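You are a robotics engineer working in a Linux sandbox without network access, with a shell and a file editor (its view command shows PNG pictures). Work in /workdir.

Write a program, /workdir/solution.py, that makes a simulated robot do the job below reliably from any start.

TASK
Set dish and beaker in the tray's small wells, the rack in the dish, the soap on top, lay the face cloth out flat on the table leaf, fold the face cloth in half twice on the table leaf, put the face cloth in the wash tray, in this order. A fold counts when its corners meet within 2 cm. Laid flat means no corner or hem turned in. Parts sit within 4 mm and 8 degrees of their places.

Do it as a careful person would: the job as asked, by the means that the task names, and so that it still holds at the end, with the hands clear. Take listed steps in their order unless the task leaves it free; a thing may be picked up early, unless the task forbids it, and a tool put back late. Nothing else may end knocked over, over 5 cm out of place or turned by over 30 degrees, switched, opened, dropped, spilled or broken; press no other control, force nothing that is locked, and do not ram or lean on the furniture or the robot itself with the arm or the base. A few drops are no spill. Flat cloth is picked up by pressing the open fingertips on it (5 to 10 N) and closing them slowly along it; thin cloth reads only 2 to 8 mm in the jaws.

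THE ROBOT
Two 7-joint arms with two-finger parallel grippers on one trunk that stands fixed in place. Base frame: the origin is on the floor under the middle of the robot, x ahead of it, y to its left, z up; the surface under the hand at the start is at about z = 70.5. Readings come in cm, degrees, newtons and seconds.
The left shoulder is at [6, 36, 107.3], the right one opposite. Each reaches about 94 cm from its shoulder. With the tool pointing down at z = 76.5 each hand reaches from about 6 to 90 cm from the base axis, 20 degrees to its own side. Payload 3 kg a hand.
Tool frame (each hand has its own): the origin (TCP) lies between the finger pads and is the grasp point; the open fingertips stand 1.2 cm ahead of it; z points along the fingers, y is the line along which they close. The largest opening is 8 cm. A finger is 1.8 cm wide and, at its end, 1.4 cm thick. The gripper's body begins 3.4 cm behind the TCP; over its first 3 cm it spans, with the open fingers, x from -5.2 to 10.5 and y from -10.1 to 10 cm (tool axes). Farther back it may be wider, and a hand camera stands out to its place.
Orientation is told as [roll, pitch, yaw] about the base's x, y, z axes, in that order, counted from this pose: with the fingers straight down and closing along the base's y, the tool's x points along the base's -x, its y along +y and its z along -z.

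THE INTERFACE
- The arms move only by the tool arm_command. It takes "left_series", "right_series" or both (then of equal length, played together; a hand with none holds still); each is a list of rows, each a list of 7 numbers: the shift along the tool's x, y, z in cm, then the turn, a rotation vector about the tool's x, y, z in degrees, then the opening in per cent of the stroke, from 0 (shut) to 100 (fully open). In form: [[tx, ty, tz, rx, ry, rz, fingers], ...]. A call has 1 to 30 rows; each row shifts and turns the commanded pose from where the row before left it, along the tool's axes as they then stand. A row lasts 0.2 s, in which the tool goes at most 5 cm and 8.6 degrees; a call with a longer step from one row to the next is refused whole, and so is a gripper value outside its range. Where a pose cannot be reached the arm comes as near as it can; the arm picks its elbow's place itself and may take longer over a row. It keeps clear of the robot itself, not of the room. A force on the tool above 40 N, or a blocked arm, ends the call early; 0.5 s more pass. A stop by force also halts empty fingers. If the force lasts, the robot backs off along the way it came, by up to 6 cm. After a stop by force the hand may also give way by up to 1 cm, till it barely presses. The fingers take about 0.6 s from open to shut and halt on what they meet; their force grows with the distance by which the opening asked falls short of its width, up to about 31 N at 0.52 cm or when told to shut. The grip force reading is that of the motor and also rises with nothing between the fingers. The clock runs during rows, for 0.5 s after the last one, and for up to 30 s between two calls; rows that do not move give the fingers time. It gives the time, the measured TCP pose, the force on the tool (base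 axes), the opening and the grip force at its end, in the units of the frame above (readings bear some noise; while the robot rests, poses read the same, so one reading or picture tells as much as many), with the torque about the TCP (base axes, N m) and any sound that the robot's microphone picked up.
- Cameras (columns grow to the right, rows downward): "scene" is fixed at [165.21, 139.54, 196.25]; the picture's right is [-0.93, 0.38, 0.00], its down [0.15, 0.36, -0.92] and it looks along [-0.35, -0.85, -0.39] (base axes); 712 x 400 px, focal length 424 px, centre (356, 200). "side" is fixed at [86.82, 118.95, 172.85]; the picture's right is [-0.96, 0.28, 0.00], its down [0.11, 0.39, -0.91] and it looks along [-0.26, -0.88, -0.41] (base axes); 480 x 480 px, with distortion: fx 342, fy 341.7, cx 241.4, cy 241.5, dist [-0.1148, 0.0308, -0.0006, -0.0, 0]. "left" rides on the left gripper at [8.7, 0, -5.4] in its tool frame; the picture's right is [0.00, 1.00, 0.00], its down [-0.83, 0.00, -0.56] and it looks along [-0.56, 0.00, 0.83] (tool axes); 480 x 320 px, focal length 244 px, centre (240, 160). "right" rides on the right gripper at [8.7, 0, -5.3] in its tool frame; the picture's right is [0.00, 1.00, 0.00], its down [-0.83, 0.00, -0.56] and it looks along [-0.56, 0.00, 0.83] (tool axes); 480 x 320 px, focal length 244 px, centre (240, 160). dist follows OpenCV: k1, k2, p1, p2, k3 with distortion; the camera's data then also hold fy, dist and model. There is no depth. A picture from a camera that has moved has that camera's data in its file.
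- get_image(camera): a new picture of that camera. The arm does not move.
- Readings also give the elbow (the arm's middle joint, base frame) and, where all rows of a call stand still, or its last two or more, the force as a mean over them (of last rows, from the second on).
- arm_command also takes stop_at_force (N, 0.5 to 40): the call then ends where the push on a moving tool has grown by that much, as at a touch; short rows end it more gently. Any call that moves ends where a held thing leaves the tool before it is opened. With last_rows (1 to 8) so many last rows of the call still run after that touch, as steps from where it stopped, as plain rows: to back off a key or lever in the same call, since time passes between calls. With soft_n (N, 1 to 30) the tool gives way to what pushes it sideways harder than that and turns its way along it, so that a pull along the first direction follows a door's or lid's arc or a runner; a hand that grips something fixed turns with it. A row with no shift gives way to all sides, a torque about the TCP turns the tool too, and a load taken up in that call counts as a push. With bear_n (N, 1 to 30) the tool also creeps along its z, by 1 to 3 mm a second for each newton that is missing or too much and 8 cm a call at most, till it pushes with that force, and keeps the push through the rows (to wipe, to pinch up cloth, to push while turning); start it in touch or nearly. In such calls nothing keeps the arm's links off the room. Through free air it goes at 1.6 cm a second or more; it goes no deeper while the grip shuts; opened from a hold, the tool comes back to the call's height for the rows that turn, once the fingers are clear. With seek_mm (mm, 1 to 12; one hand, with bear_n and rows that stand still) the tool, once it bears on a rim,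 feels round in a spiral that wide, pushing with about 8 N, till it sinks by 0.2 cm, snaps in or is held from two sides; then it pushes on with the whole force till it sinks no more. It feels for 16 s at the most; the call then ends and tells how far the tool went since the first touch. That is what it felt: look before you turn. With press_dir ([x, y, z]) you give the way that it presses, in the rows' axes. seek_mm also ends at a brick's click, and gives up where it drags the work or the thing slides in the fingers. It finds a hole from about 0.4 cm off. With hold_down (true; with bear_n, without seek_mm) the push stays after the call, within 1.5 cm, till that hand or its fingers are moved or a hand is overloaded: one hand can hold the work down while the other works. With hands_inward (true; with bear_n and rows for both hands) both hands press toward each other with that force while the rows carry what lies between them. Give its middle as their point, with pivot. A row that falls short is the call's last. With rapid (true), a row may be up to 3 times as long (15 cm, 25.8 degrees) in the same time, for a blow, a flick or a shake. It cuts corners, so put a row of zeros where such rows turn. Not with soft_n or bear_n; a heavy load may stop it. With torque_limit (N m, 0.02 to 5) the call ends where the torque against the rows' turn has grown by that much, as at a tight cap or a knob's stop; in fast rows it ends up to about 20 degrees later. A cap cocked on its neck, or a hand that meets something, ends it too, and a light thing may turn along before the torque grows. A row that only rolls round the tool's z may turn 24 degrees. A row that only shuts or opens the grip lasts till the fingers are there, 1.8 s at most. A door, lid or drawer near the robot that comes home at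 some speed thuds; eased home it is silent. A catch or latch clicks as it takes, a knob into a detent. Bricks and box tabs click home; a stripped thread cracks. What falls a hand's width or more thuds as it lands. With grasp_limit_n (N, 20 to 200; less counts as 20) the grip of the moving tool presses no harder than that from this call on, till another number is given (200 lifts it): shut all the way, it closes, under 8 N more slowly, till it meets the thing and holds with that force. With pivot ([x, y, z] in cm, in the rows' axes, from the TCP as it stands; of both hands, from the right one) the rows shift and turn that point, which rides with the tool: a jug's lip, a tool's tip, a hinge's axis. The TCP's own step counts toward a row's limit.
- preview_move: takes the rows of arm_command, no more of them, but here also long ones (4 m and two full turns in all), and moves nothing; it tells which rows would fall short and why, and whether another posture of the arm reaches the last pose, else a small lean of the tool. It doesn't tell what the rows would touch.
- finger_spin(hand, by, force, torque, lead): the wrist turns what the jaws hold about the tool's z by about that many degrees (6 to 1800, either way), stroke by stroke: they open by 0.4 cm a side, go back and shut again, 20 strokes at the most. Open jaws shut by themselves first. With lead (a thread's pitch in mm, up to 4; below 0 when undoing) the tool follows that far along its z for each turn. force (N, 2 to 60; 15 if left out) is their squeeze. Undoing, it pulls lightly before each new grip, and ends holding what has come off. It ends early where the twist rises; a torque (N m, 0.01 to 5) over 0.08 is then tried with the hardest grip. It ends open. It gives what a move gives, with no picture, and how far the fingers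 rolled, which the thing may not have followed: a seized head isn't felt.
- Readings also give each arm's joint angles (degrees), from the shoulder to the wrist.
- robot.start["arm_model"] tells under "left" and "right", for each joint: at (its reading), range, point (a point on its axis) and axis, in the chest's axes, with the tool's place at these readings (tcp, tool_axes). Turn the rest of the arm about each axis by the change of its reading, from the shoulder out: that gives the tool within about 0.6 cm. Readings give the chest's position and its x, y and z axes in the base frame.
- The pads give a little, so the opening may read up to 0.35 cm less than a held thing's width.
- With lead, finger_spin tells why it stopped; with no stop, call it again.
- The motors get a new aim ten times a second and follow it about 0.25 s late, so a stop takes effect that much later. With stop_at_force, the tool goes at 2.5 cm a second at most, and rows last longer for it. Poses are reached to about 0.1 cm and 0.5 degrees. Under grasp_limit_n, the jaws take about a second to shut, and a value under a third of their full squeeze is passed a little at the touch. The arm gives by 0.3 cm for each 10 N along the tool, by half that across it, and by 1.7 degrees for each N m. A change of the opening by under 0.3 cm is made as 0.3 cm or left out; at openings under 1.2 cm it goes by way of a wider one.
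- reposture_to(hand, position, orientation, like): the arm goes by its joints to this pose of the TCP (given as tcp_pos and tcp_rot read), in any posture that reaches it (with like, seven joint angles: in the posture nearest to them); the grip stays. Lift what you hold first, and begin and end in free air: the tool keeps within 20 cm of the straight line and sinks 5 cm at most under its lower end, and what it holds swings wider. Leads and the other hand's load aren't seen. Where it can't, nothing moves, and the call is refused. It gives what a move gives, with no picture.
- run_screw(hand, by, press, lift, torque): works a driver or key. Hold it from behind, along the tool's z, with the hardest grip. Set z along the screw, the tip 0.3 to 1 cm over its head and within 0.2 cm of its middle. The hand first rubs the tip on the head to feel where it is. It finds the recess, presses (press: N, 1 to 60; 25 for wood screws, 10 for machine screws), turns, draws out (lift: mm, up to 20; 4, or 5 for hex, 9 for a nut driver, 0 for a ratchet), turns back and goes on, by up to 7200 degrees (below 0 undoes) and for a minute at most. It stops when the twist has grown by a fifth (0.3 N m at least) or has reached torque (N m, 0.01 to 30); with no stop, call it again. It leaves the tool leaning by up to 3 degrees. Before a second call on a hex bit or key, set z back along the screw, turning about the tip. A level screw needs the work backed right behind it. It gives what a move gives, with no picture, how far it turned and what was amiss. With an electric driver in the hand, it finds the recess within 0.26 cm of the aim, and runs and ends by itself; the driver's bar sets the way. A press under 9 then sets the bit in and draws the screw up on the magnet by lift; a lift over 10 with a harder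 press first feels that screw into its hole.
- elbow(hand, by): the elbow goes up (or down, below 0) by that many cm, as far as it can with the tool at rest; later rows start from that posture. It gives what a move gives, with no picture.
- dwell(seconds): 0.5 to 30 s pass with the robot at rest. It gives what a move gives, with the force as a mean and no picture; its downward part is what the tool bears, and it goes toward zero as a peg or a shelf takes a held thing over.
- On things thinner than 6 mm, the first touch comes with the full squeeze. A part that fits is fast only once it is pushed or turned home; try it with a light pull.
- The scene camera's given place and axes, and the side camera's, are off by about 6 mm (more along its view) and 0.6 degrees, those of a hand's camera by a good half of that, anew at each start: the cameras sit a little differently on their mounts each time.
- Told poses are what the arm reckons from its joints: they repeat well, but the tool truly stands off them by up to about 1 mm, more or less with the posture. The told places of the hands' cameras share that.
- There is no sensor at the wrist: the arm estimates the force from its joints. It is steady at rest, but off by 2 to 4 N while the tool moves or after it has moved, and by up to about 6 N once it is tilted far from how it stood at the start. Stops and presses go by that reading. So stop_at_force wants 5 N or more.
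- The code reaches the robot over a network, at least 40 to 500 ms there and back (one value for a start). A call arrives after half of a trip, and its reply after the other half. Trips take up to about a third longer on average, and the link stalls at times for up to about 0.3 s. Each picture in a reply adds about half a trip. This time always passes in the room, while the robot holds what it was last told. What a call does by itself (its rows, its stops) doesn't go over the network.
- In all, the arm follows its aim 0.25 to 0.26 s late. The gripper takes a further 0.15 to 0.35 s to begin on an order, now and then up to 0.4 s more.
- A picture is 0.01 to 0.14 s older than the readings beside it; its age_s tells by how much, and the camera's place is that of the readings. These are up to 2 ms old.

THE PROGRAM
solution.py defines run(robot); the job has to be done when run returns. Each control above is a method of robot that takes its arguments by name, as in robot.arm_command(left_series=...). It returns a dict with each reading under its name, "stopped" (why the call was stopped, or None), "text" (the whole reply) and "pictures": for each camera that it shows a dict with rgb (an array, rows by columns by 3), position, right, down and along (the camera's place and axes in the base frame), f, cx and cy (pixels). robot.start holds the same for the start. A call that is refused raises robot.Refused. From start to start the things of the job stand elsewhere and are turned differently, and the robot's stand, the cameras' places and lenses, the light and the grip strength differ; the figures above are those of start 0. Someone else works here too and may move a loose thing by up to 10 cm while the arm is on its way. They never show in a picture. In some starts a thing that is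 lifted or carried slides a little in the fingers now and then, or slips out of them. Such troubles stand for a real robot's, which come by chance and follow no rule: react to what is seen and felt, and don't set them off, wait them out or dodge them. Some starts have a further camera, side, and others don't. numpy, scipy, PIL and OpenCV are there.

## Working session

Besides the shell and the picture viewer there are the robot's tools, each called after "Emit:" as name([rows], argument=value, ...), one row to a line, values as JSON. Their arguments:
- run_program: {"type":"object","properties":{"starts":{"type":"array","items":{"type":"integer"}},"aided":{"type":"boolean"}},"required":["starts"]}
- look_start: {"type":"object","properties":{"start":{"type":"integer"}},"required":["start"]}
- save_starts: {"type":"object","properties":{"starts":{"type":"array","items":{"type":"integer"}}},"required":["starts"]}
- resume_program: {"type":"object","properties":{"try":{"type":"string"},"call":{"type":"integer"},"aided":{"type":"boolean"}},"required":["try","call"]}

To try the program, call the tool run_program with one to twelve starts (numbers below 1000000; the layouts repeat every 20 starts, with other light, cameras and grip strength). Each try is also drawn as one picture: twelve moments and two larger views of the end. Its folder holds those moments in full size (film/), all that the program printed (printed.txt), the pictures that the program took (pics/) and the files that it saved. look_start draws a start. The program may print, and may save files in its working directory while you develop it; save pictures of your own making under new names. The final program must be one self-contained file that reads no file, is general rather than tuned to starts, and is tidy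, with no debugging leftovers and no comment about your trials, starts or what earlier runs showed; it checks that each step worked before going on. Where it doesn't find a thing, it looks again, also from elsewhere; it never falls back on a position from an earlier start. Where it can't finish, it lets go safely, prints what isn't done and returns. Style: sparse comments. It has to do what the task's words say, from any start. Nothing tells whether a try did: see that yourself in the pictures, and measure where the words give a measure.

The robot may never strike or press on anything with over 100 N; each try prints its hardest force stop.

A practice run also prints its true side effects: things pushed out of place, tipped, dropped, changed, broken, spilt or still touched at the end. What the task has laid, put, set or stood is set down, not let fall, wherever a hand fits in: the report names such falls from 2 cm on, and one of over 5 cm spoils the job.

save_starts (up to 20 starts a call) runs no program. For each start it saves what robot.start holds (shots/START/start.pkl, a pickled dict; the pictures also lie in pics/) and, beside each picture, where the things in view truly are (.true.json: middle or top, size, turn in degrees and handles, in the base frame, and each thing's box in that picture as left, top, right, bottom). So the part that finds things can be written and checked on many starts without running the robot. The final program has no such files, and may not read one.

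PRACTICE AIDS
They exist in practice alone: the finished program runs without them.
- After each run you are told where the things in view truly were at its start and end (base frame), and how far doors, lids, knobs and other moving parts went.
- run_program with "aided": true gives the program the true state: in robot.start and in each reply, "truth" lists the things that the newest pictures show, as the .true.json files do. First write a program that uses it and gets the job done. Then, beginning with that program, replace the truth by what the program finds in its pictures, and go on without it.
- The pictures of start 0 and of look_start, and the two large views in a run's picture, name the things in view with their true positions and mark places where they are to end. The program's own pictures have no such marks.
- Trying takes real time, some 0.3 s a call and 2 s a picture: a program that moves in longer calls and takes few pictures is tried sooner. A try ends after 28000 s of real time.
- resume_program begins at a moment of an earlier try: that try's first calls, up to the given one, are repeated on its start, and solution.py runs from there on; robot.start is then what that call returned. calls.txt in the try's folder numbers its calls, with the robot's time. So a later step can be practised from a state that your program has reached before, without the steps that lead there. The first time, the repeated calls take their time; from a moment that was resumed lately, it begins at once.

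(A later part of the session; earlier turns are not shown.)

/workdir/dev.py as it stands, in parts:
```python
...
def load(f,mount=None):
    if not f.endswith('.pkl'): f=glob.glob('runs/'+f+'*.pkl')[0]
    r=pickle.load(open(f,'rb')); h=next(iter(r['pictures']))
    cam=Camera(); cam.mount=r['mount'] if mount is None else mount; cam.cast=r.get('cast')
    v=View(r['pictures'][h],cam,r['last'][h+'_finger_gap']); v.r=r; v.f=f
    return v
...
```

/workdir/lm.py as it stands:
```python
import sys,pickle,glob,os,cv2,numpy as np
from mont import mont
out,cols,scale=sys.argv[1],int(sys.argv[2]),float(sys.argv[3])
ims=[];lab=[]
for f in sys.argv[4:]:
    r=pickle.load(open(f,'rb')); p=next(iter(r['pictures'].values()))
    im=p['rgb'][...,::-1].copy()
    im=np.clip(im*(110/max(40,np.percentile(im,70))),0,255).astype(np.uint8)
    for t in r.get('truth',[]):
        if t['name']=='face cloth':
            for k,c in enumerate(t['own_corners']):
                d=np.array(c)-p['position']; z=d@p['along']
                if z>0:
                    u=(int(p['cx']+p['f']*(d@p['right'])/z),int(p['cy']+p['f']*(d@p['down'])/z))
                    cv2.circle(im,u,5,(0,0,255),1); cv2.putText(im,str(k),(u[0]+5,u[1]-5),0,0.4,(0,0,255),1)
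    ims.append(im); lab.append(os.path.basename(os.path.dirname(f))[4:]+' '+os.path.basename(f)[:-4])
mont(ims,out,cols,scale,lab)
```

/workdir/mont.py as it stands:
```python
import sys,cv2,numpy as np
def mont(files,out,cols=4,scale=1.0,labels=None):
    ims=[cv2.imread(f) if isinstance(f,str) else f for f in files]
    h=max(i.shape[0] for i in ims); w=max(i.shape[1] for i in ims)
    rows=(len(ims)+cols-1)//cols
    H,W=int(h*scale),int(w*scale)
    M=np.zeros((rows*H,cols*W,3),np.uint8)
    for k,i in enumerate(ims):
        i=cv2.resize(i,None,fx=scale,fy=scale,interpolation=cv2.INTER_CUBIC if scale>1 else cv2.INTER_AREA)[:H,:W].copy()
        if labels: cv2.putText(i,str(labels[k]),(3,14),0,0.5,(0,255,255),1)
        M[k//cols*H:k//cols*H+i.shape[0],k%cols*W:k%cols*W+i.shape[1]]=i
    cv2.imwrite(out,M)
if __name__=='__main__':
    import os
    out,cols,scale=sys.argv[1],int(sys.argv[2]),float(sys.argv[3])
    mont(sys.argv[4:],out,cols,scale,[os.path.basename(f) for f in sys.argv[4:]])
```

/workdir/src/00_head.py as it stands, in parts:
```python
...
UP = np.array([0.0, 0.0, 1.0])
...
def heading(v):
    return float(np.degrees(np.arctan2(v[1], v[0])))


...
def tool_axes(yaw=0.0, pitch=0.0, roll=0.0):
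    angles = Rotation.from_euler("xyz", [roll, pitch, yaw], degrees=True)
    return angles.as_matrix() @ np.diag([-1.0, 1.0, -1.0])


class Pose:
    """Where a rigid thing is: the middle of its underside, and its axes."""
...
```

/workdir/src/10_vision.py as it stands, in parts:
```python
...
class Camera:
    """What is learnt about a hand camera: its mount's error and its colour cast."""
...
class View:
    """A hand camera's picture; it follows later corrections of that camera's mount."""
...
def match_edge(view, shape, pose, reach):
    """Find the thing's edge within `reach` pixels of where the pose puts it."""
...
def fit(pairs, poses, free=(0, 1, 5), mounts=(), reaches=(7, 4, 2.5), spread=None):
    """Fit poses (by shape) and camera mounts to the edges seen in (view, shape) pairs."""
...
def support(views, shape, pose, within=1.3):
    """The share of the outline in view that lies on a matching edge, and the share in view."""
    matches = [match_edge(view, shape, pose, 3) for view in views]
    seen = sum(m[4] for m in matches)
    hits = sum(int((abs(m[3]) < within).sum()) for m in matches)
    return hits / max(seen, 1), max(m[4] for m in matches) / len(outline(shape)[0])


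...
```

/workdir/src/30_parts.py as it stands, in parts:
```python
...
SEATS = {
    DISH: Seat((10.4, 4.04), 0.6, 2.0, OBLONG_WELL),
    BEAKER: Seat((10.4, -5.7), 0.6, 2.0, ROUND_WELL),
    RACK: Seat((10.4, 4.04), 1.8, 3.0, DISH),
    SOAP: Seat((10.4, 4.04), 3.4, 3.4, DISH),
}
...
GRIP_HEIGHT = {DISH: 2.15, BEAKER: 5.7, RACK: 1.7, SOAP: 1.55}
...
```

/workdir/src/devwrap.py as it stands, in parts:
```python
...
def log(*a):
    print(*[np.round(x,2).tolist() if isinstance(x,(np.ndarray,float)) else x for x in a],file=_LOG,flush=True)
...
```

```bash
cd /workdir; for s in 34 35; do cat runs/039_start$s/printed.txt; awk '/^## parts done/{exit} {print}' runs/039_start$s/log.txt | grep -v "^look\|travel-move" | cut -c1-210 | head -48; done; grep -h "^## overview" runs/027*/log.txt runs/039*/log.txt | python3 -c "
import sys,re,ast,numpy as np
for l in sys.stdin:
    t=ast.literal_eval(l.split('TRUE')[1].strip())
    if t and np.array(t[0])[:,2].min()>71.3 and t[1]<0.3 and np.array(t[0])[:,1].min()>5: print(re.search(r'area \d+',l).group(0),l.split(']]')[1].split('TRUE')[0])
"
```

```text
find beaker [50.9 12.8 70.5] -6 0
find dish [40.4 32.3 71.1] 90 0
find dish [44.9 29.5 71.9] 57 9
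find beaker [34.9 40.4 71.1] 3 0
done 699.3 2802
survey ('tray', [44.53, 36.51, 70.5], 0.1) ('dish', [59.38, 19.85, 70.5], 86.4) ('beaker', [49.96, 18.69, 70.5], -6.5) ('rack', [61.28, 4.87, 70.5], 109.2) ('soap', [52.02, 3.23, 70.5], 78.1) [0.3, 0.3, -0.31, 
  t35 pick-move 4  ('l', [50.09, 18.78, 81.48], [0.0, 0.0, -96.7], [1.4, 0.1, 0.8], 6.6) 
  t46 pick-move 3  ('l', [50.92, 12.79, 81.55], [-0.2, -0.2, -95.7], [-0.1, -0.5, -0.1], 6.6) 
  t47 pick-move 2  ('l', [51.03, 12.78, 81.54], [-0.2, -0.2, -95.7], [0.0, -0.8, 1.2], 6.6) 
  t50 <genexpr>-move 11 {'stop_at_force': 7} ('l', [51.1, 12.79, 76.07], [0.3, 0.2, -96.0], [0.3, -0.2, 0.8], 6.6) 
  t51 pick-grip 4  ('l', [51.08, 12.8, 76.08], [0.2, 0.2, -96.0], [0.8, 0.0, 0.6], 5.37) 
  t53 carry-move 4  ('l', [50.99, 12.77, 79.33], [0.2, 0.2, -96.1], [1.0, -0.2, -1.4], 5.37) 
  t56 carry-move 11  ('l', [39.5, 37.5, 79.37], [-0.2, 0.0, -90.1], [0.9, -1.2, -0.6], 5.37) 
  t58 lower-move 7 {'stop_at_force': 6} ('l', [39.55, 37.49, 76.7], [-0.2, 0.0, -90.1], [0.0, -0.8, -1.8], 5.37) 
  t59 release-grip 3  ('l', [39.55, 37.49, 76.71], [-0.2, 0.0, -90.1], [-0.2, -0.6, -0.8], 6.36) 
  t60 release-move 4  ('l', [39.56, 37.51, 80.27], [-0.2, 0.0, -90.1], [0.8, -0.2, 0.3], 6.36) 
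  t62 shift-move 3  ('l', [39.53, 37.49, 86.5], [-0.2, 0.0, -90.1], [0.9, 1.0, -0.3], 7.95) 
  t65 pick-move 4  ('l', [59.41, 19.97, 75.84], [0.1, 0.0, -93.8], [0.3, -1.2, 0.9], 6.96) 
  t66 pick-move 2  ('l', [59.31, 19.89, 75.97], [0.1, 0.0, -93.3], [0.1, -2.0, 0.1], 6.96) 
  t68 <genexpr>-move 7 {'stop_at_force': 7} ('l', [59.32, 19.77, 72.71], [0.1, 0.0, -93.3], [1.1, -0.6, 1.1], 6.96) 
  t71 pick-grip 4  ('l', [59.31, 19.78, 72.71], [0.0, 0.0, -92.8], [-0.2, -0.1, 4.1], 5.79) 
  t72 carry-move 4  ('l', [59.29, 19.74, 76.28], [0.0, 0.0, -92.8], [0.5, -0.8, -1.5], 5.79) 
  t75 carry-move 9  ('l', [55.05, 40.61, 76.49], [0.1, 0.0, -90.1], [0.7, -0.8, -2.4], 5.76) 
  t76 insert-move 3  ('l', [55.08, 40.69, 75.96], [0.3, -0.2, -90.0], [0.7, -1.1, 5.3], 5.76) 
misfit dish 2.15 2.15 [-0.15, -0.1, 0.0] 0.08
  t77 insert-move 1  ('l', [54.96, 40.58, 75.79], [0.2, -0.2, -90.0], [1.3, -0.7, 2.8], 5.76) 
  t79 lower-move 8 {'stop_at_force': 6} ('l', [54.88, 40.62, 74.84], [0.2, -0.1, -90.0], [1.1, -0.3, -1.2], 5.76) stopped in row 6 (left hand): the force on the tool changed by as much as was asked; the c
  t80 lower-move 5 {'stop_at_force': 7} ('l', [54.96, 40.56, 74.57], [0.3, -0.4, -90.1], [-0.3, 0.9, 0.6], 5.76) stopped in row 4 (left hand): the force on the tool changed by as much as was asked; the c
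  t82 lower-move 4 {'stop_at_force': 8} ('l', [54.96, 40.57, 74.57], [0.2, 0.1, -90.1], [-0.4, 0.8, 0.8], 5.76) stopped in row 3 (left hand): the force on the tool changed by as much as was asked; the c
  t83 insert-move 4  ('l', [54.89, 40.54, 75.61], [0.1, 0.1, -90.1], [0.4, 0.2, -2.1], 5.76) 
misfit dish 2.15 2.15 [-0.01, 0.14, 0.0] 0.21
  t84 insert-move 1  ('l', [54.91, 40.68, 75.67], [0.2, 0.1, -90.1], [0.1, 0.0, -1.8], 5.76) 
  t86 lower-move 8 {'stop_at_force': 6} ('l', [54.94, 40.71, 74.63], [0.1, 0.1, -90.1], [0.5, 0.1, -1.3], 5.76) stopped in row 7 (left hand): the force on the tool changed by as much as was asked; the c
  t87 lower-move 4 {'stop_at_force': 7} ('l', [54.9, 40.72, 74.56], [0.2, 0.0, -90.1], [0.6, 0.9, 0.0], 5.76) stopped in row 3 (left hand): the force on the tool changed by as much as was asked; the c
  t88 insert-move 4  ('l', [54.93, 40.68, 75.63], [0.1, 0.1, -90.1], [1.1, -1.0, -1.7], 5.76) 
misfit dish 2.15 2.15 [-0.01, -0.08, 0.0] 0.16
  t89 insert-move 1  ('l', [54.89, 40.58, 75.65], [0.1, 0.2, -89.6], [0.2, 0.0, -1.7], 5.76) 
  t91 lower-move 8 {'stop_at_force': 6} ('l', [54.93, 40.58, 74.54], [0.1, 0.1, -89.7], [-0.7, 0.2, 0.6], 5.76) stopped in row 7 (left hand): the force on the tool changed by as much as was asked; the c
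  t92 lower-move 3 {'stop_at_force': 7} ('l', [54.91, 40.6, 74.54], [0.1, 0.1, -89.6], [0.1, -0.5, 1.4], 5.76) stopped in row 3 (left hand): the force on the tool changed by as much as was asked; the c
  t94 insert-move 4  ('l', [54.87, 40.63, 75.6], [0.1, 0.2, -89.6], [0.8, 0.0, -2.6], 5.76) 
misfit dish 2.15 2.15 [0.02, -0.0, 0.0] -0.31
  t95 insert-move 1  ('l', [54.87, 40.62, 75.6], [0.1, 0.2, -89.6], [0.6, 0.0, -2.7], 5.76) 
  t97 lower-move 8 {'stop_at_force': 6} ('l', [54.98, 40.6, 74.56], [0.2, 0.3, -90.1], [-0.3, -1.1, 1.3], 5.76) stopped in row 7 (left hand): the force on the tool changed by as much as was asked; the c
  t98 lower-move 4 {'stop_at_force': 7} ('l', [54.91, 40.63, 74.56], [0.2, 0.2, -89.9], [0.3, 0.3, 0.2], 5.76) stopped in row 3 (left hand): the force on the tool changed by as much as was asked; the c
  t100 insert-move 4  ('l', [54.96, 40.6, 75.61], [0.2, 0.2, -89.9], [1.1, 0.9, -1.8], 5.76) 
misfit dish 2.15 2.15 [-0.04, 0.01, 0.0] 0.04
  t100 insert-move 1  ('l', [54.85, 40.64, 75.64], [0.2, 0.2, -89.9], [0.6, 0.7, -1.4], 5.76) 
  t102 lower-move 8 {'stop_at_force': 6} ('l', [54.93, 40.66, 74.57], [0.2, 0.2, -89.9], [1.2, 0.4, 0.5], 5.76) stopped in row 7 (left hand): the force on the tool changed by as much as was asked; the c
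  t104 lower-move 4 {'stop_at_force': 7} ('l', [54.89, 40.63, 74.57], [0.2, 0.2, -89.9], [0.7, -0.5, 1.1], 5.76) stopped in row 3 (left hand): the force on the tool changed by as much as was asked; the c
  t105 insert-move 4  ('l', [54.82, 40.6, 75.6], [0.2, 0.2, -89.9], [0.5, -0.6, -2.7], 5.76) 
misfit dish 2.15 2.15 [0.03, 0.02, 0.0] 0.08
  t106 insert-move 1  ('l', [54.94, 40.6, 75.63], [0.2, 0.2, -89.9], [0.1, -0.5, -2.2], 5.76) 
  t108 lower-move 8 {'stop_at_force': 6} ('l', [54.94, 40.69, 74.54], [0.2, 0.2, -89.9], [2.4, -1.1, -0.4], 5.76) stopped in row 7 (left hand): the force on the tool changed by as much as was asked; the c
find dish [58.4 -0.4 70.5] 89 0
find dish [59.7 -5.9 70.5] 90 0
find dish [59.7 -5.9 70.5] 90 0
done 2004.3 8931
survey ('tray', [44.51, 16.45, 70.5], -0.2) ('dish', [58.58, -0.48, 70.5], 89.4) ('beaker', [49.48, 0.07, 70.5], -2.9) ('rack', [51.93, -11.91, 70.5], 34.5) ('soap', [46.69, -29.62, 70.5], 147.5) [-0.31, 0.05, 
  t33 pick-move 4  ('l', [49.39, 0.03, 81.49], [-0.1, 0.1, -92.9], [-2.1, -1.5, 1.7], 6.6) 
  t35 pick-move 2  ('l', [49.43, 0.14, 81.5], [0.4, -0.1, -92.9], [-2.2, -1.5, 1.7], 6.6) 
  t38 <genexpr>-move 11 {'stop_at_force': 7} ('l', [49.45, 0.12, 76.22], [-0.2, -0.2, -92.9], [-0.1, -1.2, 0.8], 6.6) 
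  t40 pick-grip 4  ('l', [49.46, 0.12, 76.23], [-0.2, -0.2, -92.9], [0.1, -1.1, 0.9], 5.36) 
  t41 carry-move 4  ('l', [49.47, 0.11, 79.23], [-0.2, -0.2, -92.9], [1.0, 1.3, -0.9], 5.36) 
  t44 carry-move 8  ('l', [39.56, 17.4, 79.41], [0.0, -0.1, -90.1], [0.9, -1.0, -1.1], 5.36) 
  t46 lower-move 7 {'stop_at_force': 6} ('l', [39.53, 17.46, 76.82], [0.0, -0.1, -90.1], [-0.6, 0.1, -0.3], 5.36) stopped in row 7 (left hand): the force on the tool changed by as much as was asked; the c
  t47 release-grip 3  ('l', [39.52, 17.47, 76.82], [0.0, -0.1, -90.1], [-0.9, -0.1, -0.3], 6.45) 
  t49 release-move 4  ('l', [39.55, 17.45, 80.3], [0.0, -0.1, -90.1], [0.1, -1.8, -0.5], 6.45) 
  t50 shift-move 3  ('l', [39.54, 17.46, 86.54], [0.0, -0.1, -90.1], [0.8, -1.6, -1.2], 8.0) 
  t54 pick-move 3  ('l', [58.54, -0.26, 75.88], [-0.2, 0.0, -91.1], [-0.9, -1.5, 0.6], 7.01) 
  t55 pick-move 2  ('l', [58.49, -0.6, 75.9], [0.1, -0.2, -90.2], [-0.6, -1.8, 1.0], 7.01) 
  t57 <genexpr>-move 7 {'stop_at_force': 7} ('l', [58.5, -0.43, 72.69], [0.1, -0.2, -90.2], [-0.9, -1.2, 1.0], 7.01) 
  t59 pick-grip 4  ('l', [58.5, -0.43, 72.7], [0.0, -0.2, -90.2], [-0.8, -1.6, 0.9], 5.77) 
  t60 carry-move 4  ('l', [58.5, -0.47, 76.49], [0.0, -0.2, -90.2], [-0.7, -0.6, 0.2], 5.83) 
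  t61 carry-move 9  ('l', [58.33, -0.14, 76.41], [0.1, -0.2, -90.2], [-0.4, -1.8, -0.1], 0.74) stopped in row 1 (left hand): the held thing left the tool; the commanded pose is now the 
  t63 release-grip 3  ('l', [58.31, -0.15, 76.41], [0.1, -0.2, -90.3], [-0.3, -1.8, -0.3], 6.79) 
  t64 release-move 4  ('l', [58.31, -0.11, 79.96], [0.1, -0.3, -90.2], [-1.4, -0.7, 0.3], 6.79) 
  t66 shift-move 2  ('l', [58.32, -0.12, 84.12], [0.1, -0.2, -90.2], [0.5, -1.8, 0.6], 8.0) 
  t76 pick-move 4  ('l', [58.45, -0.44, 75.78], [0.1, 0.3, -91.1], [0.5, -1.3, 0.9], 7.01) 
  t88 pick-move 4  ('l', [59.71, -5.84, 75.92], [-0.3, 0.0, -90.1], [-0.9, -0.9, 0.8], 7.01) 
  t89 pick-move 2  ('l', [59.73, -5.84, 75.91], [0.2, -0.3, -89.5], [-0.6, -0.9, 1.0], 7.01) 
  t91 <genexpr>-move 7 {'stop_at_force': 7} ('l', [59.65, -5.89, 72.59], [0.0, 0.2, -89.6], [-0.5, -1.0, -0.2], 7.01) 
  t93 pick-grip 4  ('l', [59.63, -5.87, 72.57], [0.0, 0.3, -89.6], [-0.8, -0.4, -0.2], 5.77) 
  t95 carry-move 4  ('l', [59.61, -5.87, 76.29], [-0.2, 0.3, -89.6], [-0.9, -0.6, -0.6], 3.53) stopped in row 4 (left hand): the held thing left the tool; the commanded pose is now the 
  t96 release-grip 3  ('l', [59.62, -5.88, 76.3], [-0.2, 0.3, -89.6], [-0.7, -0.5, -0.3], 6.76) 
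  t98 release-move 4  ('l', [59.63, -5.87, 79.77], [-0.2, 0.3, -89.6], [-0.3, -1.4, -0.9], 6.76) 
  t100 shift-move 2  ('l', [59.64, -5.82, 84.04], [-0.2, 0.3, -89.6], [-0.5, -1.3, 0.6], 7.97) 
  t110 pick-move 4  ('l', [59.73, -5.84, 75.85], [0.0, 0.4, -90.1], [-0.9, -0.9, -0.1], 6.97) 
  t111 pick-move 2  ('l', [59.57, -5.87, 75.86], [0.2, -0.3, -89.6], [-0.9, -0.4, 0.1], 6.97) 
  t113 <genexpr>-move 7 {'stop_at_force': 7} ('l', [59.54, -5.86, 72.71], [-0.3, 0.0, -89.6], [-0.1, -1.7, -0.6], 6.97) 
  t116 pick-grip 4  ('l', [59.54, -5.86, 72.73], [-0.4, -0.1, -89.6], [-0.1, -1.6, -0.7], 5.77) 
  t117 carry-move 4  ('l', [59.53, -5.82, 76.31], [-0.4, -0.1, -89.6], [-0.7, -0.5, -1.3], 5.77) 
  t120 carry-move 11  ('l', [54.95, 20.4, 76.51], [0.1, 0.0, -90.2], [-0.1, -0.6, -1.2], 5.77) 
  t121 insert-move 3  ('l', [54.98, 20.37, 75.65], [0.1, 0.0, -90.2], [0.3, -1.0, -1.4], 5.77) 
misfit dish 2.15 2.15 [0.0, 0.09, 0.0] 0.06
  t122 insert-move 1  ('l', [55.04, 20.47, 75.59], [0.1, 0.0, -90.2], [-0.3, -1.5, -1.7], 5.77) 
  t125 lower-move 8 {'stop_at_force': 6} ('l', [54.99, 20.56, 73.85], [0.1, 0.0, -90.1], [-0.9, -1.7, -2.6], 5.77) 
  t126 release-grip 3  ('l', [55.02, 20.55, 73.85], [0.2, 0.0, -90.1], [-0.6, -1.8, -0.7], 6.79) 
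  t128 release-move 4  ('l', [54.99, 20.54, 77.35], [0.2, 0.0, -90.2], [0.7, -1.2, 0.4], 6.79) 
  t129 shift-move 2  ('l', [55.0, 20.44, 81.61], [0.2, 0.0, -90.2], [-0.6, 0.3, -1.1], 7.97) 
sits dish True [0.03, 0.01, 0.0] -90.18
  t132 pick-move 4  ('l', [39.49, 17.55, 82.05], [-0.3, 0.2, -90.1], [-0.4, -1.4, 0.5], 6.57) 
  t133 pick-move 2  ('l', [39.54, 17.5, 82.19], [0.2, 0.0, -89.6], [-0.6, -1.5, 0.7], 6.57) 
  t136 <genexpr>-move 11 {'stop_at_force': 7} ('l', [39.52, 17.46, 76.73], [0.1, 0.0, -90.1], [-1.6, -1.9, 0.4], 6.57) 
  t138 pick-grip 4  ('l', [39.53, 17.45, 76.76], [-0.1, 0.1, -90.1], [-1.2, -2.5, 0.7], 5.36) 
  t140 carry-move 3  ('l', [39.52, 17.47, 79.26], [-0.2, 0.2, -90.1], [-0.3, -0.6, -1.1], 5.36) 
area 220  [14.5, 15.3, 14.3, 14.8] misfit 0.6 ruck 0.6 stage 3 
area 220  [15.0, 15.2, 13.9, 14.7] misfit 0.6 ruck 0.1 stage 3 
area 223  [15.2, 15.6, 13.8, 14.7] misfit 1.0 ruck 1.4 stage 3 
area 222  [15.2, 15.3, 13.7, 15.1] misfit 0.9 ruck 0.2 stage 3 
area 218  [14.6, 15.3, 13.9, 14.9] misfit 0.4 ruck 0.0 stage 3 
area 224  [15.3, 15.3, 13.8, 15.1] misfit 0.8 ruck 0.2 stage 3 
area 226  [15.1, 15.3, 14.1, 15.3] misfit 0.8 ruck 0.0 stage 3 
area 218  [14.9, 14.9, 14.2, 14.5] misfit 0.3 ruck 0.0 stage 3 
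area 220  [14.5, 15.5, 14.0, 14.8] misfit 0.7 ruck 0.0 stage 3 
area 218  [14.8, 15.0, 14.0, 14.9] misfit 0.7 ruck 0.1 stage 3 
area 217  [14.5, 15.3, 13.7, 15.1] misfit 0.7 ruck 0.0 stage 3 
area 206  [13.6, 15.1, 13.6, 14.8] misfit 0.6 ruck 0.2 stage None 
area 217  [14.8, 15.3, 13.6, 14.8] misfit 0.5 ruck 0.2 stage 3 
area 217  [14.4, 15.4, 13.9, 14.8] misfit 0.5 ruck 0.5 stage 3 
area 216  [14.1, 15.7, 13.7, 14.9] misfit 0.4 ruck 0.2 stage 3 
area 224  [15.5, 15.2, 13.9, 14.9] misfit 0.8 ruck 0.6 stage 3 
area 218  [14.7, 15.3, 13.7, 15.0] misfit 0.5 ruck 0.7 stage 3 
area 219  [14.5, 15.5, 13.9, 14.9] misfit 0.7 ruck 0.0 stage 3 
area 225  [14.8, 16.3, 13.6, 15.0] misfit 0.6 ruck 0.4 stage 3 
area 224  [14.6, 16.6, 13.2, 15.2] misfit 0.6 ruck 0.4 stage 3 
area 221  [14.7, 15.2, 13.9, 15.3] misfit 0.7 ruck 0.2 stage 3 
area 222  [14.6, 15.3, 14.5, 14.8] misfit 0.8 ruck 0.0 stage 3 
area 230  [15.3, 15.5, 14.0, 15.6] misfit 1.0 ruck 0.0 stage 3 
area 217  [14.5, 15.1, 13.8, 15.0] misfit 0.4 ruck 0.0 stage 3 
```

```bash
cd /workdir; python3 - <<'E'
import glob,pickle,numpy as np
for f in sorted(glob.glob('runs/039_start34/L0*misfit*.pkl')):
    r=pickle.load(open(f,'rb'))
    print(f[-26:],[(t['name'],t.get('centre'),t.get('turn_deg',t.get('turn'))) for t in r['truth'] if t['name'] in('soap dish','wash tray') and 'centre' in t],r['last']['left_tcp_pos'],r['last']['left_tcp_rot'])
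print([t for t in r['truth'] if t['name']=='soap dish'])
E
awk '/^## parts done/{exit} {print}' runs/039_start34/log.txt | grep -v "^look\|travel-move" | cut -c1-170 | sed -n 49,85p; for f in runs/02[67]*/log.txt runs/039*/log.txt; do echo -n "$(grep -c '^misfit dish' $f)/$(grep -c '^misfit beaker' $f)/$(grep -c '^misfit rack' $f)/$(grep -c '^misfit soap' $f) "; done; python3 lm.py v/a.png 3 1.1 $(ls runs/039_start34/L0*misfit*.pkl | sed -n '1p;4p;7p')
```

```text
4/L017_l_misfit-misfit.pkl [('soap dish', [55.1, 36.9, 73.7], None), ('wash tray', [44.5, 36.5, 71.5], None)] [55.08, 40.69, 75.96] [0.3, -0.2, -90.0]
4/L018_l_misfit-misfit.pkl [('soap dish', [54.9, 36.6, 74.4], None), ('wash tray', [44.5, 36.5, 71.5], None)] [54.89, 40.54, 75.61] [0.1, 0.1, -90.1]
4/L019_l_misfit-misfit.pkl [('soap dish', [54.9, 36.8, 74.5], None), ('wash tray', [44.5, 36.5, 71.5], None)] [54.93, 40.68, 75.63] [0.1, 0.1, -90.1]
4/L020_l_misfit-misfit.pkl [('soap dish', [54.9, 36.7, 74.5], None), ('wash tray', [44.5, 36.5, 71.5], None)] [54.87, 40.63, 75.6] [0.1, 0.2, -89.6]
4/L021_l_misfit-misfit.pkl [('soap dish', [55.0, 36.7, 74.5], None), ('wash tray', [44.5, 36.5, 71.5], None)] [54.96, 40.6, 75.61] [0.2, 0.2, -89.9]
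4/L022_l_misfit-misfit.pkl [('soap dish', [54.8, 36.7, 74.5], None), ('wash tray', [44.5, 36.5, 71.5], None)] [54.82, 40.6, 75.6] [0.2, 0.2, -89.9]
4/L036_l_misfit-misfit.pkl [('soap dish', [54.9, 40.7, 74.9], None), ('wash tray', [44.5, 36.5, 71.5], None)] [54.89, 40.59, 75.63] [0.2, 0.1, -89.8]
4/L037_l_misfit-misfit.pkl [('soap dish', [54.9, 40.7, 74.9], None), ('wash tray', [44.5, 36.5, 71.5], None)] [54.9, 40.54, 75.64] [0.1, 0.1, -90.3]
4/L038_l_misfit-misfit.pkl [('soap dish', [54.9, 40.7, 74.9], None), ('wash tray', [44.5, 36.5, 71.5], None)] [54.9, 40.55, 75.6] [0.1, 0.1, -90.1]
4/L045_l_misfit-misfit.pkl [('soap dish', [54.9, 40.7, 72.3], None), ('wash tray', [44.5, 36.6, 71.5], None)] [54.87, 30.78, 79.28] [0.0, -0.2, -89.9]
4/L049_l_misfit-misfit.pkl [('soap dish', [54.9, 40.7, 72.3], None), ('wash tray', [44.5, 36.6, 71.5], None)] [55.13, 40.69, 76.19] [-0.3, -0.3, -90.2]
4/L053_l_misfit-misfit.pkl [('soap dish', [54.9, 40.7, 72.3], None), ('wash tray', [44.5, 36.6, 71.5], None)] [54.95, 40.67, 76.47] [-0.2, 0.1, -90.1]
[{'name': 'soap dish', 'centre': [54.9, 40.7, 72.3], 'size': [9.0, 5.8, 2.4], 'yaw': 90.0, 'tilt': 0, 'foot_top_z': [71.1, 73.5]}]
  t109 lower-move 3 {'stop_at_force': 7} ('l', [54.9, 40.63, 74.58], [0.2, 0.2, -89.9], [1.7, 0.6, 0.7], 5.76) stopped in row 3 (left hand): the force on the tool changed
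  t110 carry-move 3  ('l', [54.88, 40.62, 76.33], [-0.3, 0.3, -89.3], [0.6, 0.4, -1.3], 5.76) 
  t112 carry-move 7  ('l', [40.45, 36.58, 76.37], [0.2, -0.1, -90.1], [1.3, -0.8, -2.0], 5.76) 
  t114 lower-move 13 {'stop_at_force': 6} ('l', [40.49, 36.59, 75.69], [0.2, -0.1, -90.1], [0.7, -0.6, -1.2], 5.76) stopped in row 4 (left hand): the force on the tool ch
  t115 lower-move 11 {'stop_at_force': 7} ('l', [40.44, 36.6, 75.71], [0.2, -0.1, -90.1], [1.2, 0.7, -1.6], 5.76) stopped in row 2 (left hand): the force on the tool chan
  t116 release-grip 3  ('l', [40.45, 36.6, 75.69], [0.2, -0.1, -90.1], [1.0, 0.2, 0.8], 6.78) 
  t117 release-move 4  ('l', [40.43, 36.65, 79.14], [0.1, -0.1, -90.1], [0.3, 0.2, -0.1], 6.78) 
  t118 shift-move 2  ('l', [40.43, 36.65, 83.44], [0.2, 0.0, -90.1], [0.9, 0.6, -0.4], 7.98) 
  t148 pick-move 3  ('l', [40.46, 32.23, 76.57], [-0.1, -0.1, 90.2], [1.0, 0.8, 1.5], 6.96) 
  t150 pick-move 2  ('l', [40.46, 32.24, 76.46], [-0.1, -0.1, 90.3], [0.0, -0.3, 2.2], 6.96) 
  t152 <genexpr>-move 7 {'stop_at_force': 7} ('l', [40.49, 32.25, 73.19], [0.0, -0.1, 89.8], [0.9, -0.4, 0.1], 6.96) 
  t154 pick-grip 4  ('l', [40.49, 32.22, 73.21], [-0.1, 0.2, 89.8], [0.7, 0.1, -0.1], 5.79) 
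  t155 carry-move 4  ('l', [40.43, 32.26, 76.43], [-0.1, 0.2, 89.8], [0.8, 0.7, -1.3], 5.79) 
  t157 carry-move 27  ('l', [46.57, 29.22, 76.36], [0.1, 0.1, 38.5], [0.6, 0.1, 0.7], 0.63) stopped in row 8 (left hand): the held thing left the tool; the commanded pose
  t159 release-grip 3  ('l', [46.57, 29.21, 76.35], [0.1, 0.1, 38.5], [0.6, -0.2, 0.6], 6.78) 
  t161 release-move 4  ('l', [46.53, 29.19, 79.88], [0.1, 0.1, 38.5], [0.8, 0.4, 0.4], 6.78) 
  t162 shift-move 2  ('l', [46.54, 29.19, 84.09], [0.1, 0.1, 38.5], [1.0, 0.4, -0.5], 7.98) 
  t174 pick-move 3  ('l', [44.83, 30.37, 77.2], [-5.4, 6.8, 56.5], [0.9, 1.0, 0.2], 6.96) 
  t175 pick-move 2  ('l', [44.91, 30.36, 77.24], [-5.4, 6.8, 56.5], [1.5, 0.9, 0.6], 6.96) 
  t177 <genexpr>-move 7 {'stop_at_force': 7} ('l', [44.95, 29.89, 73.93], [-5.3, 6.9, 57.0], [1.7, 0.2, 1.1], 6.96) 
  t179 pick-grip 4  ('l', [44.97, 29.9, 73.93], [-5.1, 7.2, 57.0], [2.0, 0.2, 1.0], 5.79) 
  t180 carry-move 3  ('l', [44.93, 29.91, 76.34], [-4.9, 7.1, 57.0], [0.9, 0.0, -2.6], 5.79) 
  t185 carry-move 22  ('l', [54.9, 40.52, 76.47], [0.1, 0.1, -89.8], [0.3, -0.2, -2.1], 5.79) 
  t186 insert-move 3  ('l', [54.89, 40.59, 75.63], [0.2, 0.1, -89.8], [1.2, -0.3, 0.0], 5.79) 
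misfit dish 2.15 2.15 [0.02, -0.04, 0.0] -0.23
  t187 insert-move 1  ('l', [55.0, 40.46, 75.69], [0.2, 0.1, -90.3], [1.6, 0.6, -1.1], 5.79) 
  t189 lower-move 8 {'stop_at_force': 6} ('l', [54.94, 40.44, 74.29], [0.1, 0.2, -90.3], [0.5, -1.4, 1.0], 5.79) stopped in row 8 (left hand): the force on the tool chang
  t190 lower-move 2 {'stop_at_force': 7} ('l', [54.98, 40.46, 74.28], [0.1, 0.2, -90.3], [1.0, -1.1, 0.2], 5.79) stopped in row 2 (left hand): the force on the tool chang
  t192 insert-move 4  ('l', [54.9, 40.54, 75.64], [0.1, 0.1, -90.3], [0.0, -0.2, -1.9], 5.79) 
misfit dish 2.15 2.16 [0.01, -0.04, 0.0] 0.19
  t193 insert-move 1  ('l', [54.91, 40.54, 75.63], [0.2, 0.1, -90.3], [0.0, -0.3, -1.8], 5.79) 
  t195 lower-move 8 {'stop_at_force': 6} ('l', [54.99, 40.42, 74.44], [0.2, 0.1, -90.3], [0.3, -0.3, -1.3], 5.79) stopped in row 7 (left hand): the force on the tool chan
  t196 lower-move 3 {'stop_at_force': 7} ('l', [54.96, 40.51, 74.3], [0.1, 0.1, -90.1], [1.5, -0.5, -1.2], 5.79) stopped in row 3 (left hand): the force on the tool chang
  t198 insert-move 4  ('l', [54.9, 40.55, 75.6], [0.1, 0.1, -90.1], [0.8, 1.1, -1.2], 5.79) 
misfit dish 2.16 2.17 [0.03, -0.03, 0.0] 0.07
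  t198 insert-move 1  ('l', [54.91, 40.55, 75.6], [0.1, 0.1, -90.1], [0.9, 1.0, -1.2], 5.79) 
  t201 lower-move 8 {'stop_at_force': 6} ('l', [55.01, 40.44, 74.15], [0.2, 0.4, -89.9], [0.4, -2.6, -0.2], 5.79) stopped in row 8 (left hand): the force on the tool chan
1/1/1/1 1/1/1/1 1/1/1/1 1/1/1/1 1/1/1/1 1/1/1/1 1/1/1/1 1/1/1/1 1/1/1/1 1/1/1/1 1/1/1/1 1/1/1/1 1/1/1/1 1/1/1/1 1/1/1/1 1/1/1/1 1/1/1/1 1/1/1/1 1/1/1/1 1/1/1/1 1/1/1/1 1/1/1/1 1/1/1/1 2/1/1/1 1/1/1/1 9/1/1/1 1/1/1/1 1/1/1/1 1/1/1/1 1/1/1/1 1/1/1/1 2/1/1/1 
```

View /workdir/v/a.png

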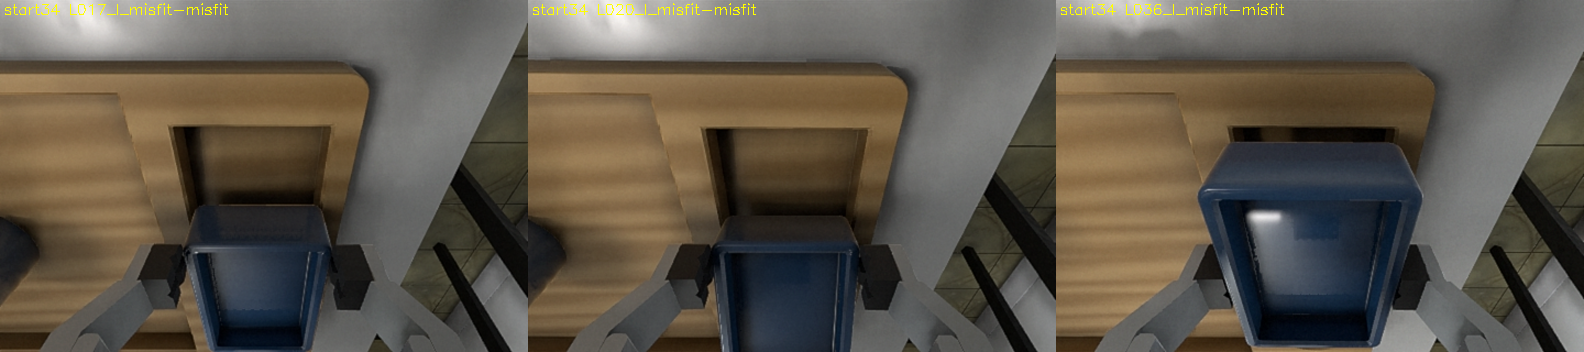

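```bash
cd /workdir; cat > t7.py <<'E'
import glob,pickle,numpy as np,collections
exec(''.join(open('src/'+f).read() for f in('00_head.py','10_vision.py','20_motion.py','30_parts.py')))
for f in sorted(glob.glob('runs/039_start34/L01[4-6]*.pkl')):
    r=pickle.load(open(f,'rb')); print(f[-26:],[t['centre'] for t in r['truth'] if t['name']=='soap dish'],r['last']['left_tcp_pos'])
S=collections.defaultdict(list)
for d in sorted(glob.glob('runs/027*')+glob.glob('runs/039*')):
    names=[l.split()[1] for l in open(d+'/log.txt') if l.startswith('misfit')]
    for f,n in zip(sorted(glob.glob(d+'/L*misfit*.pkl')),names):
        r=pickle.load(open(f,'rb')); shape={s.name:s for s in SEATS}[n]; c=Camera(); c.mount[:]=r['mount']; c.cast=r['cast']; st=r['last']
        view=View(r['pictures']['left'],c,st['left_finger_gap']); ro,pi,ya=st['left_tcp_rot']; axes=tool_axes(ya,pi,ro)
        look = shape._replace(colour="cool", glossy=False) if shape.glossy else shape
        guess=Pose(np.array(st['left_tcp_pos'])-GRIP_HEIGHT[shape]*UP,heading(axes[:,1])-90)
        for slack in (0.3, 0.02):
            held = fit([(view, look)], {look: guess}, free=(0, 1, 2, 5),spread=(1, 0.03, slack, 1, 1, 0.5), reaches=(22, 10, 5, 3))[look]
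            if abs(held.foot[2] - guess.foot[2]) > 0.2: break
        loc,out,tg,off,seen=match_edge(view,look,held,3)
        end=(loc[:,0]*np.sign((view.place-held.foot)@held.axes[:,0])>shape.length/2-0.3)&(abs(off)<2)
        S[n].append((round(support([view],look,held,2)[0],2),int(end.sum()),d[-2:]))
for n in S: print(n,sorted(S[n]))
E
python3 t7.py
```

```text
L014_l_shift_part-pick.pkl [[59.4, 19.8, 71.7]] [50.92, 12.79, 81.55]
art34/L015_l_seat-pick.pkl [[59.4, 19.8, 71.7]] [59.46, 19.86, 79.99]
art34/L016_l_seat-pick.pkl [[59.4, 19.8, 71.7]] [59.41, 19.97, 75.84]
dish [(0.0, 0, '34'), (0.0, 0, '34'), (0.0, 0, '34'), (0.0, 0, '34'), (0.03, 0, '34'), (0.03, 0, '34'), (0.49, 15, '23'), (0.57, 15, '34'), (0.6, 15, '34'), (0.6, 15, '34'), (0.61, 15, '33'), (0.65, 15, '30'), (0.71, 15, '27'), (0.71, 15, '35'), (0.71, 15, '38'), (0.74, 13, '44'), (0.79, 15, '26'), (0.79, 15, '53'), (0.79, 15, '53'), (0.83, 15, '20'), (0.83, 15, '21'), (0.83, 15, '28'), (0.83, 15, '31'), (0.83, 15, '31'), (0.83, 15, '39'), (0.84, 14, '32'), (0.86, 15, '24'), (0.86, 15, '25'), (0.88, 15, '29'), (0.89, 15, '22'), (0.89, 15, '36'), (0.89, 15, '37')]
beaker [(0.67, 8, '23'), (0.7, 8, '20'), (0.71, 8, '29'), (0.75, 7, '32'), (0.75, 8, '38'), (0.75, 9, '34'), (0.78, 9, '21'), (0.79, 7, '39'), (0.79, 8, '26'), (0.79, 9, '25'), (0.79, 9, '30'), (0.83, 8, '24'), (0.83, 9, '31'), (0.83, 9, '53'), (0.87, 9, '36'), (0.87, 9, '44'), (0.88, 8, '27'), (0.88, 8, '37'), (0.88, 9, '35'), (0.91, 8, '28'), (0.96, 9, '22'), (0.96, 9, '33')]
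rack [(0.57, 10, '24'), (0.7, 10, '25'), (0.73, 10, '37'), (0.74, 10, '32'), (0.75, 10, '20'), (0.75, 10, '36'), (0.76, 10, '21'), (0.77, 10, '23'), (0.79, 10, '28'), (0.79, 10, '29'), (0.81, 10, '30'), (0.87, 10, '31'), (0.89, 10, '22'), (0.9, 10, '44'), (0.92, 10, '34'), (0.93, 10, '26'), (0.93, 10, '35'), (0.94, 10, '38'), (0.94, 10, '53'), (0.95, 10, '39'), (0.96, 10, '27'), (0.96, 10, '33')]
soap [(0.5, 0, '39'), (1.0, 0, '20'), (1.0, 0, '21'), (1.0, 0, '22'), (1.0, 0, '23'), (1.0, 0, '24'), (1.0, 0, '25'), (1.0, 0, '26'), (1.0, 0, '27'), (1.0, 0, '28'), (1.0, 0, '29'), (1.0, 0, '30'), (1.0, 0, '31'), (1.0, 0, '32'), (1.0, 0, '33'), (1.0, 0, '34'), (1.0, 0, '35'), (1.0, 0, '36'), (1.0, 0, '37'), (1.0, 0, '38'), (1.0, 0, '44'), (1.0, 0, '53')]
```

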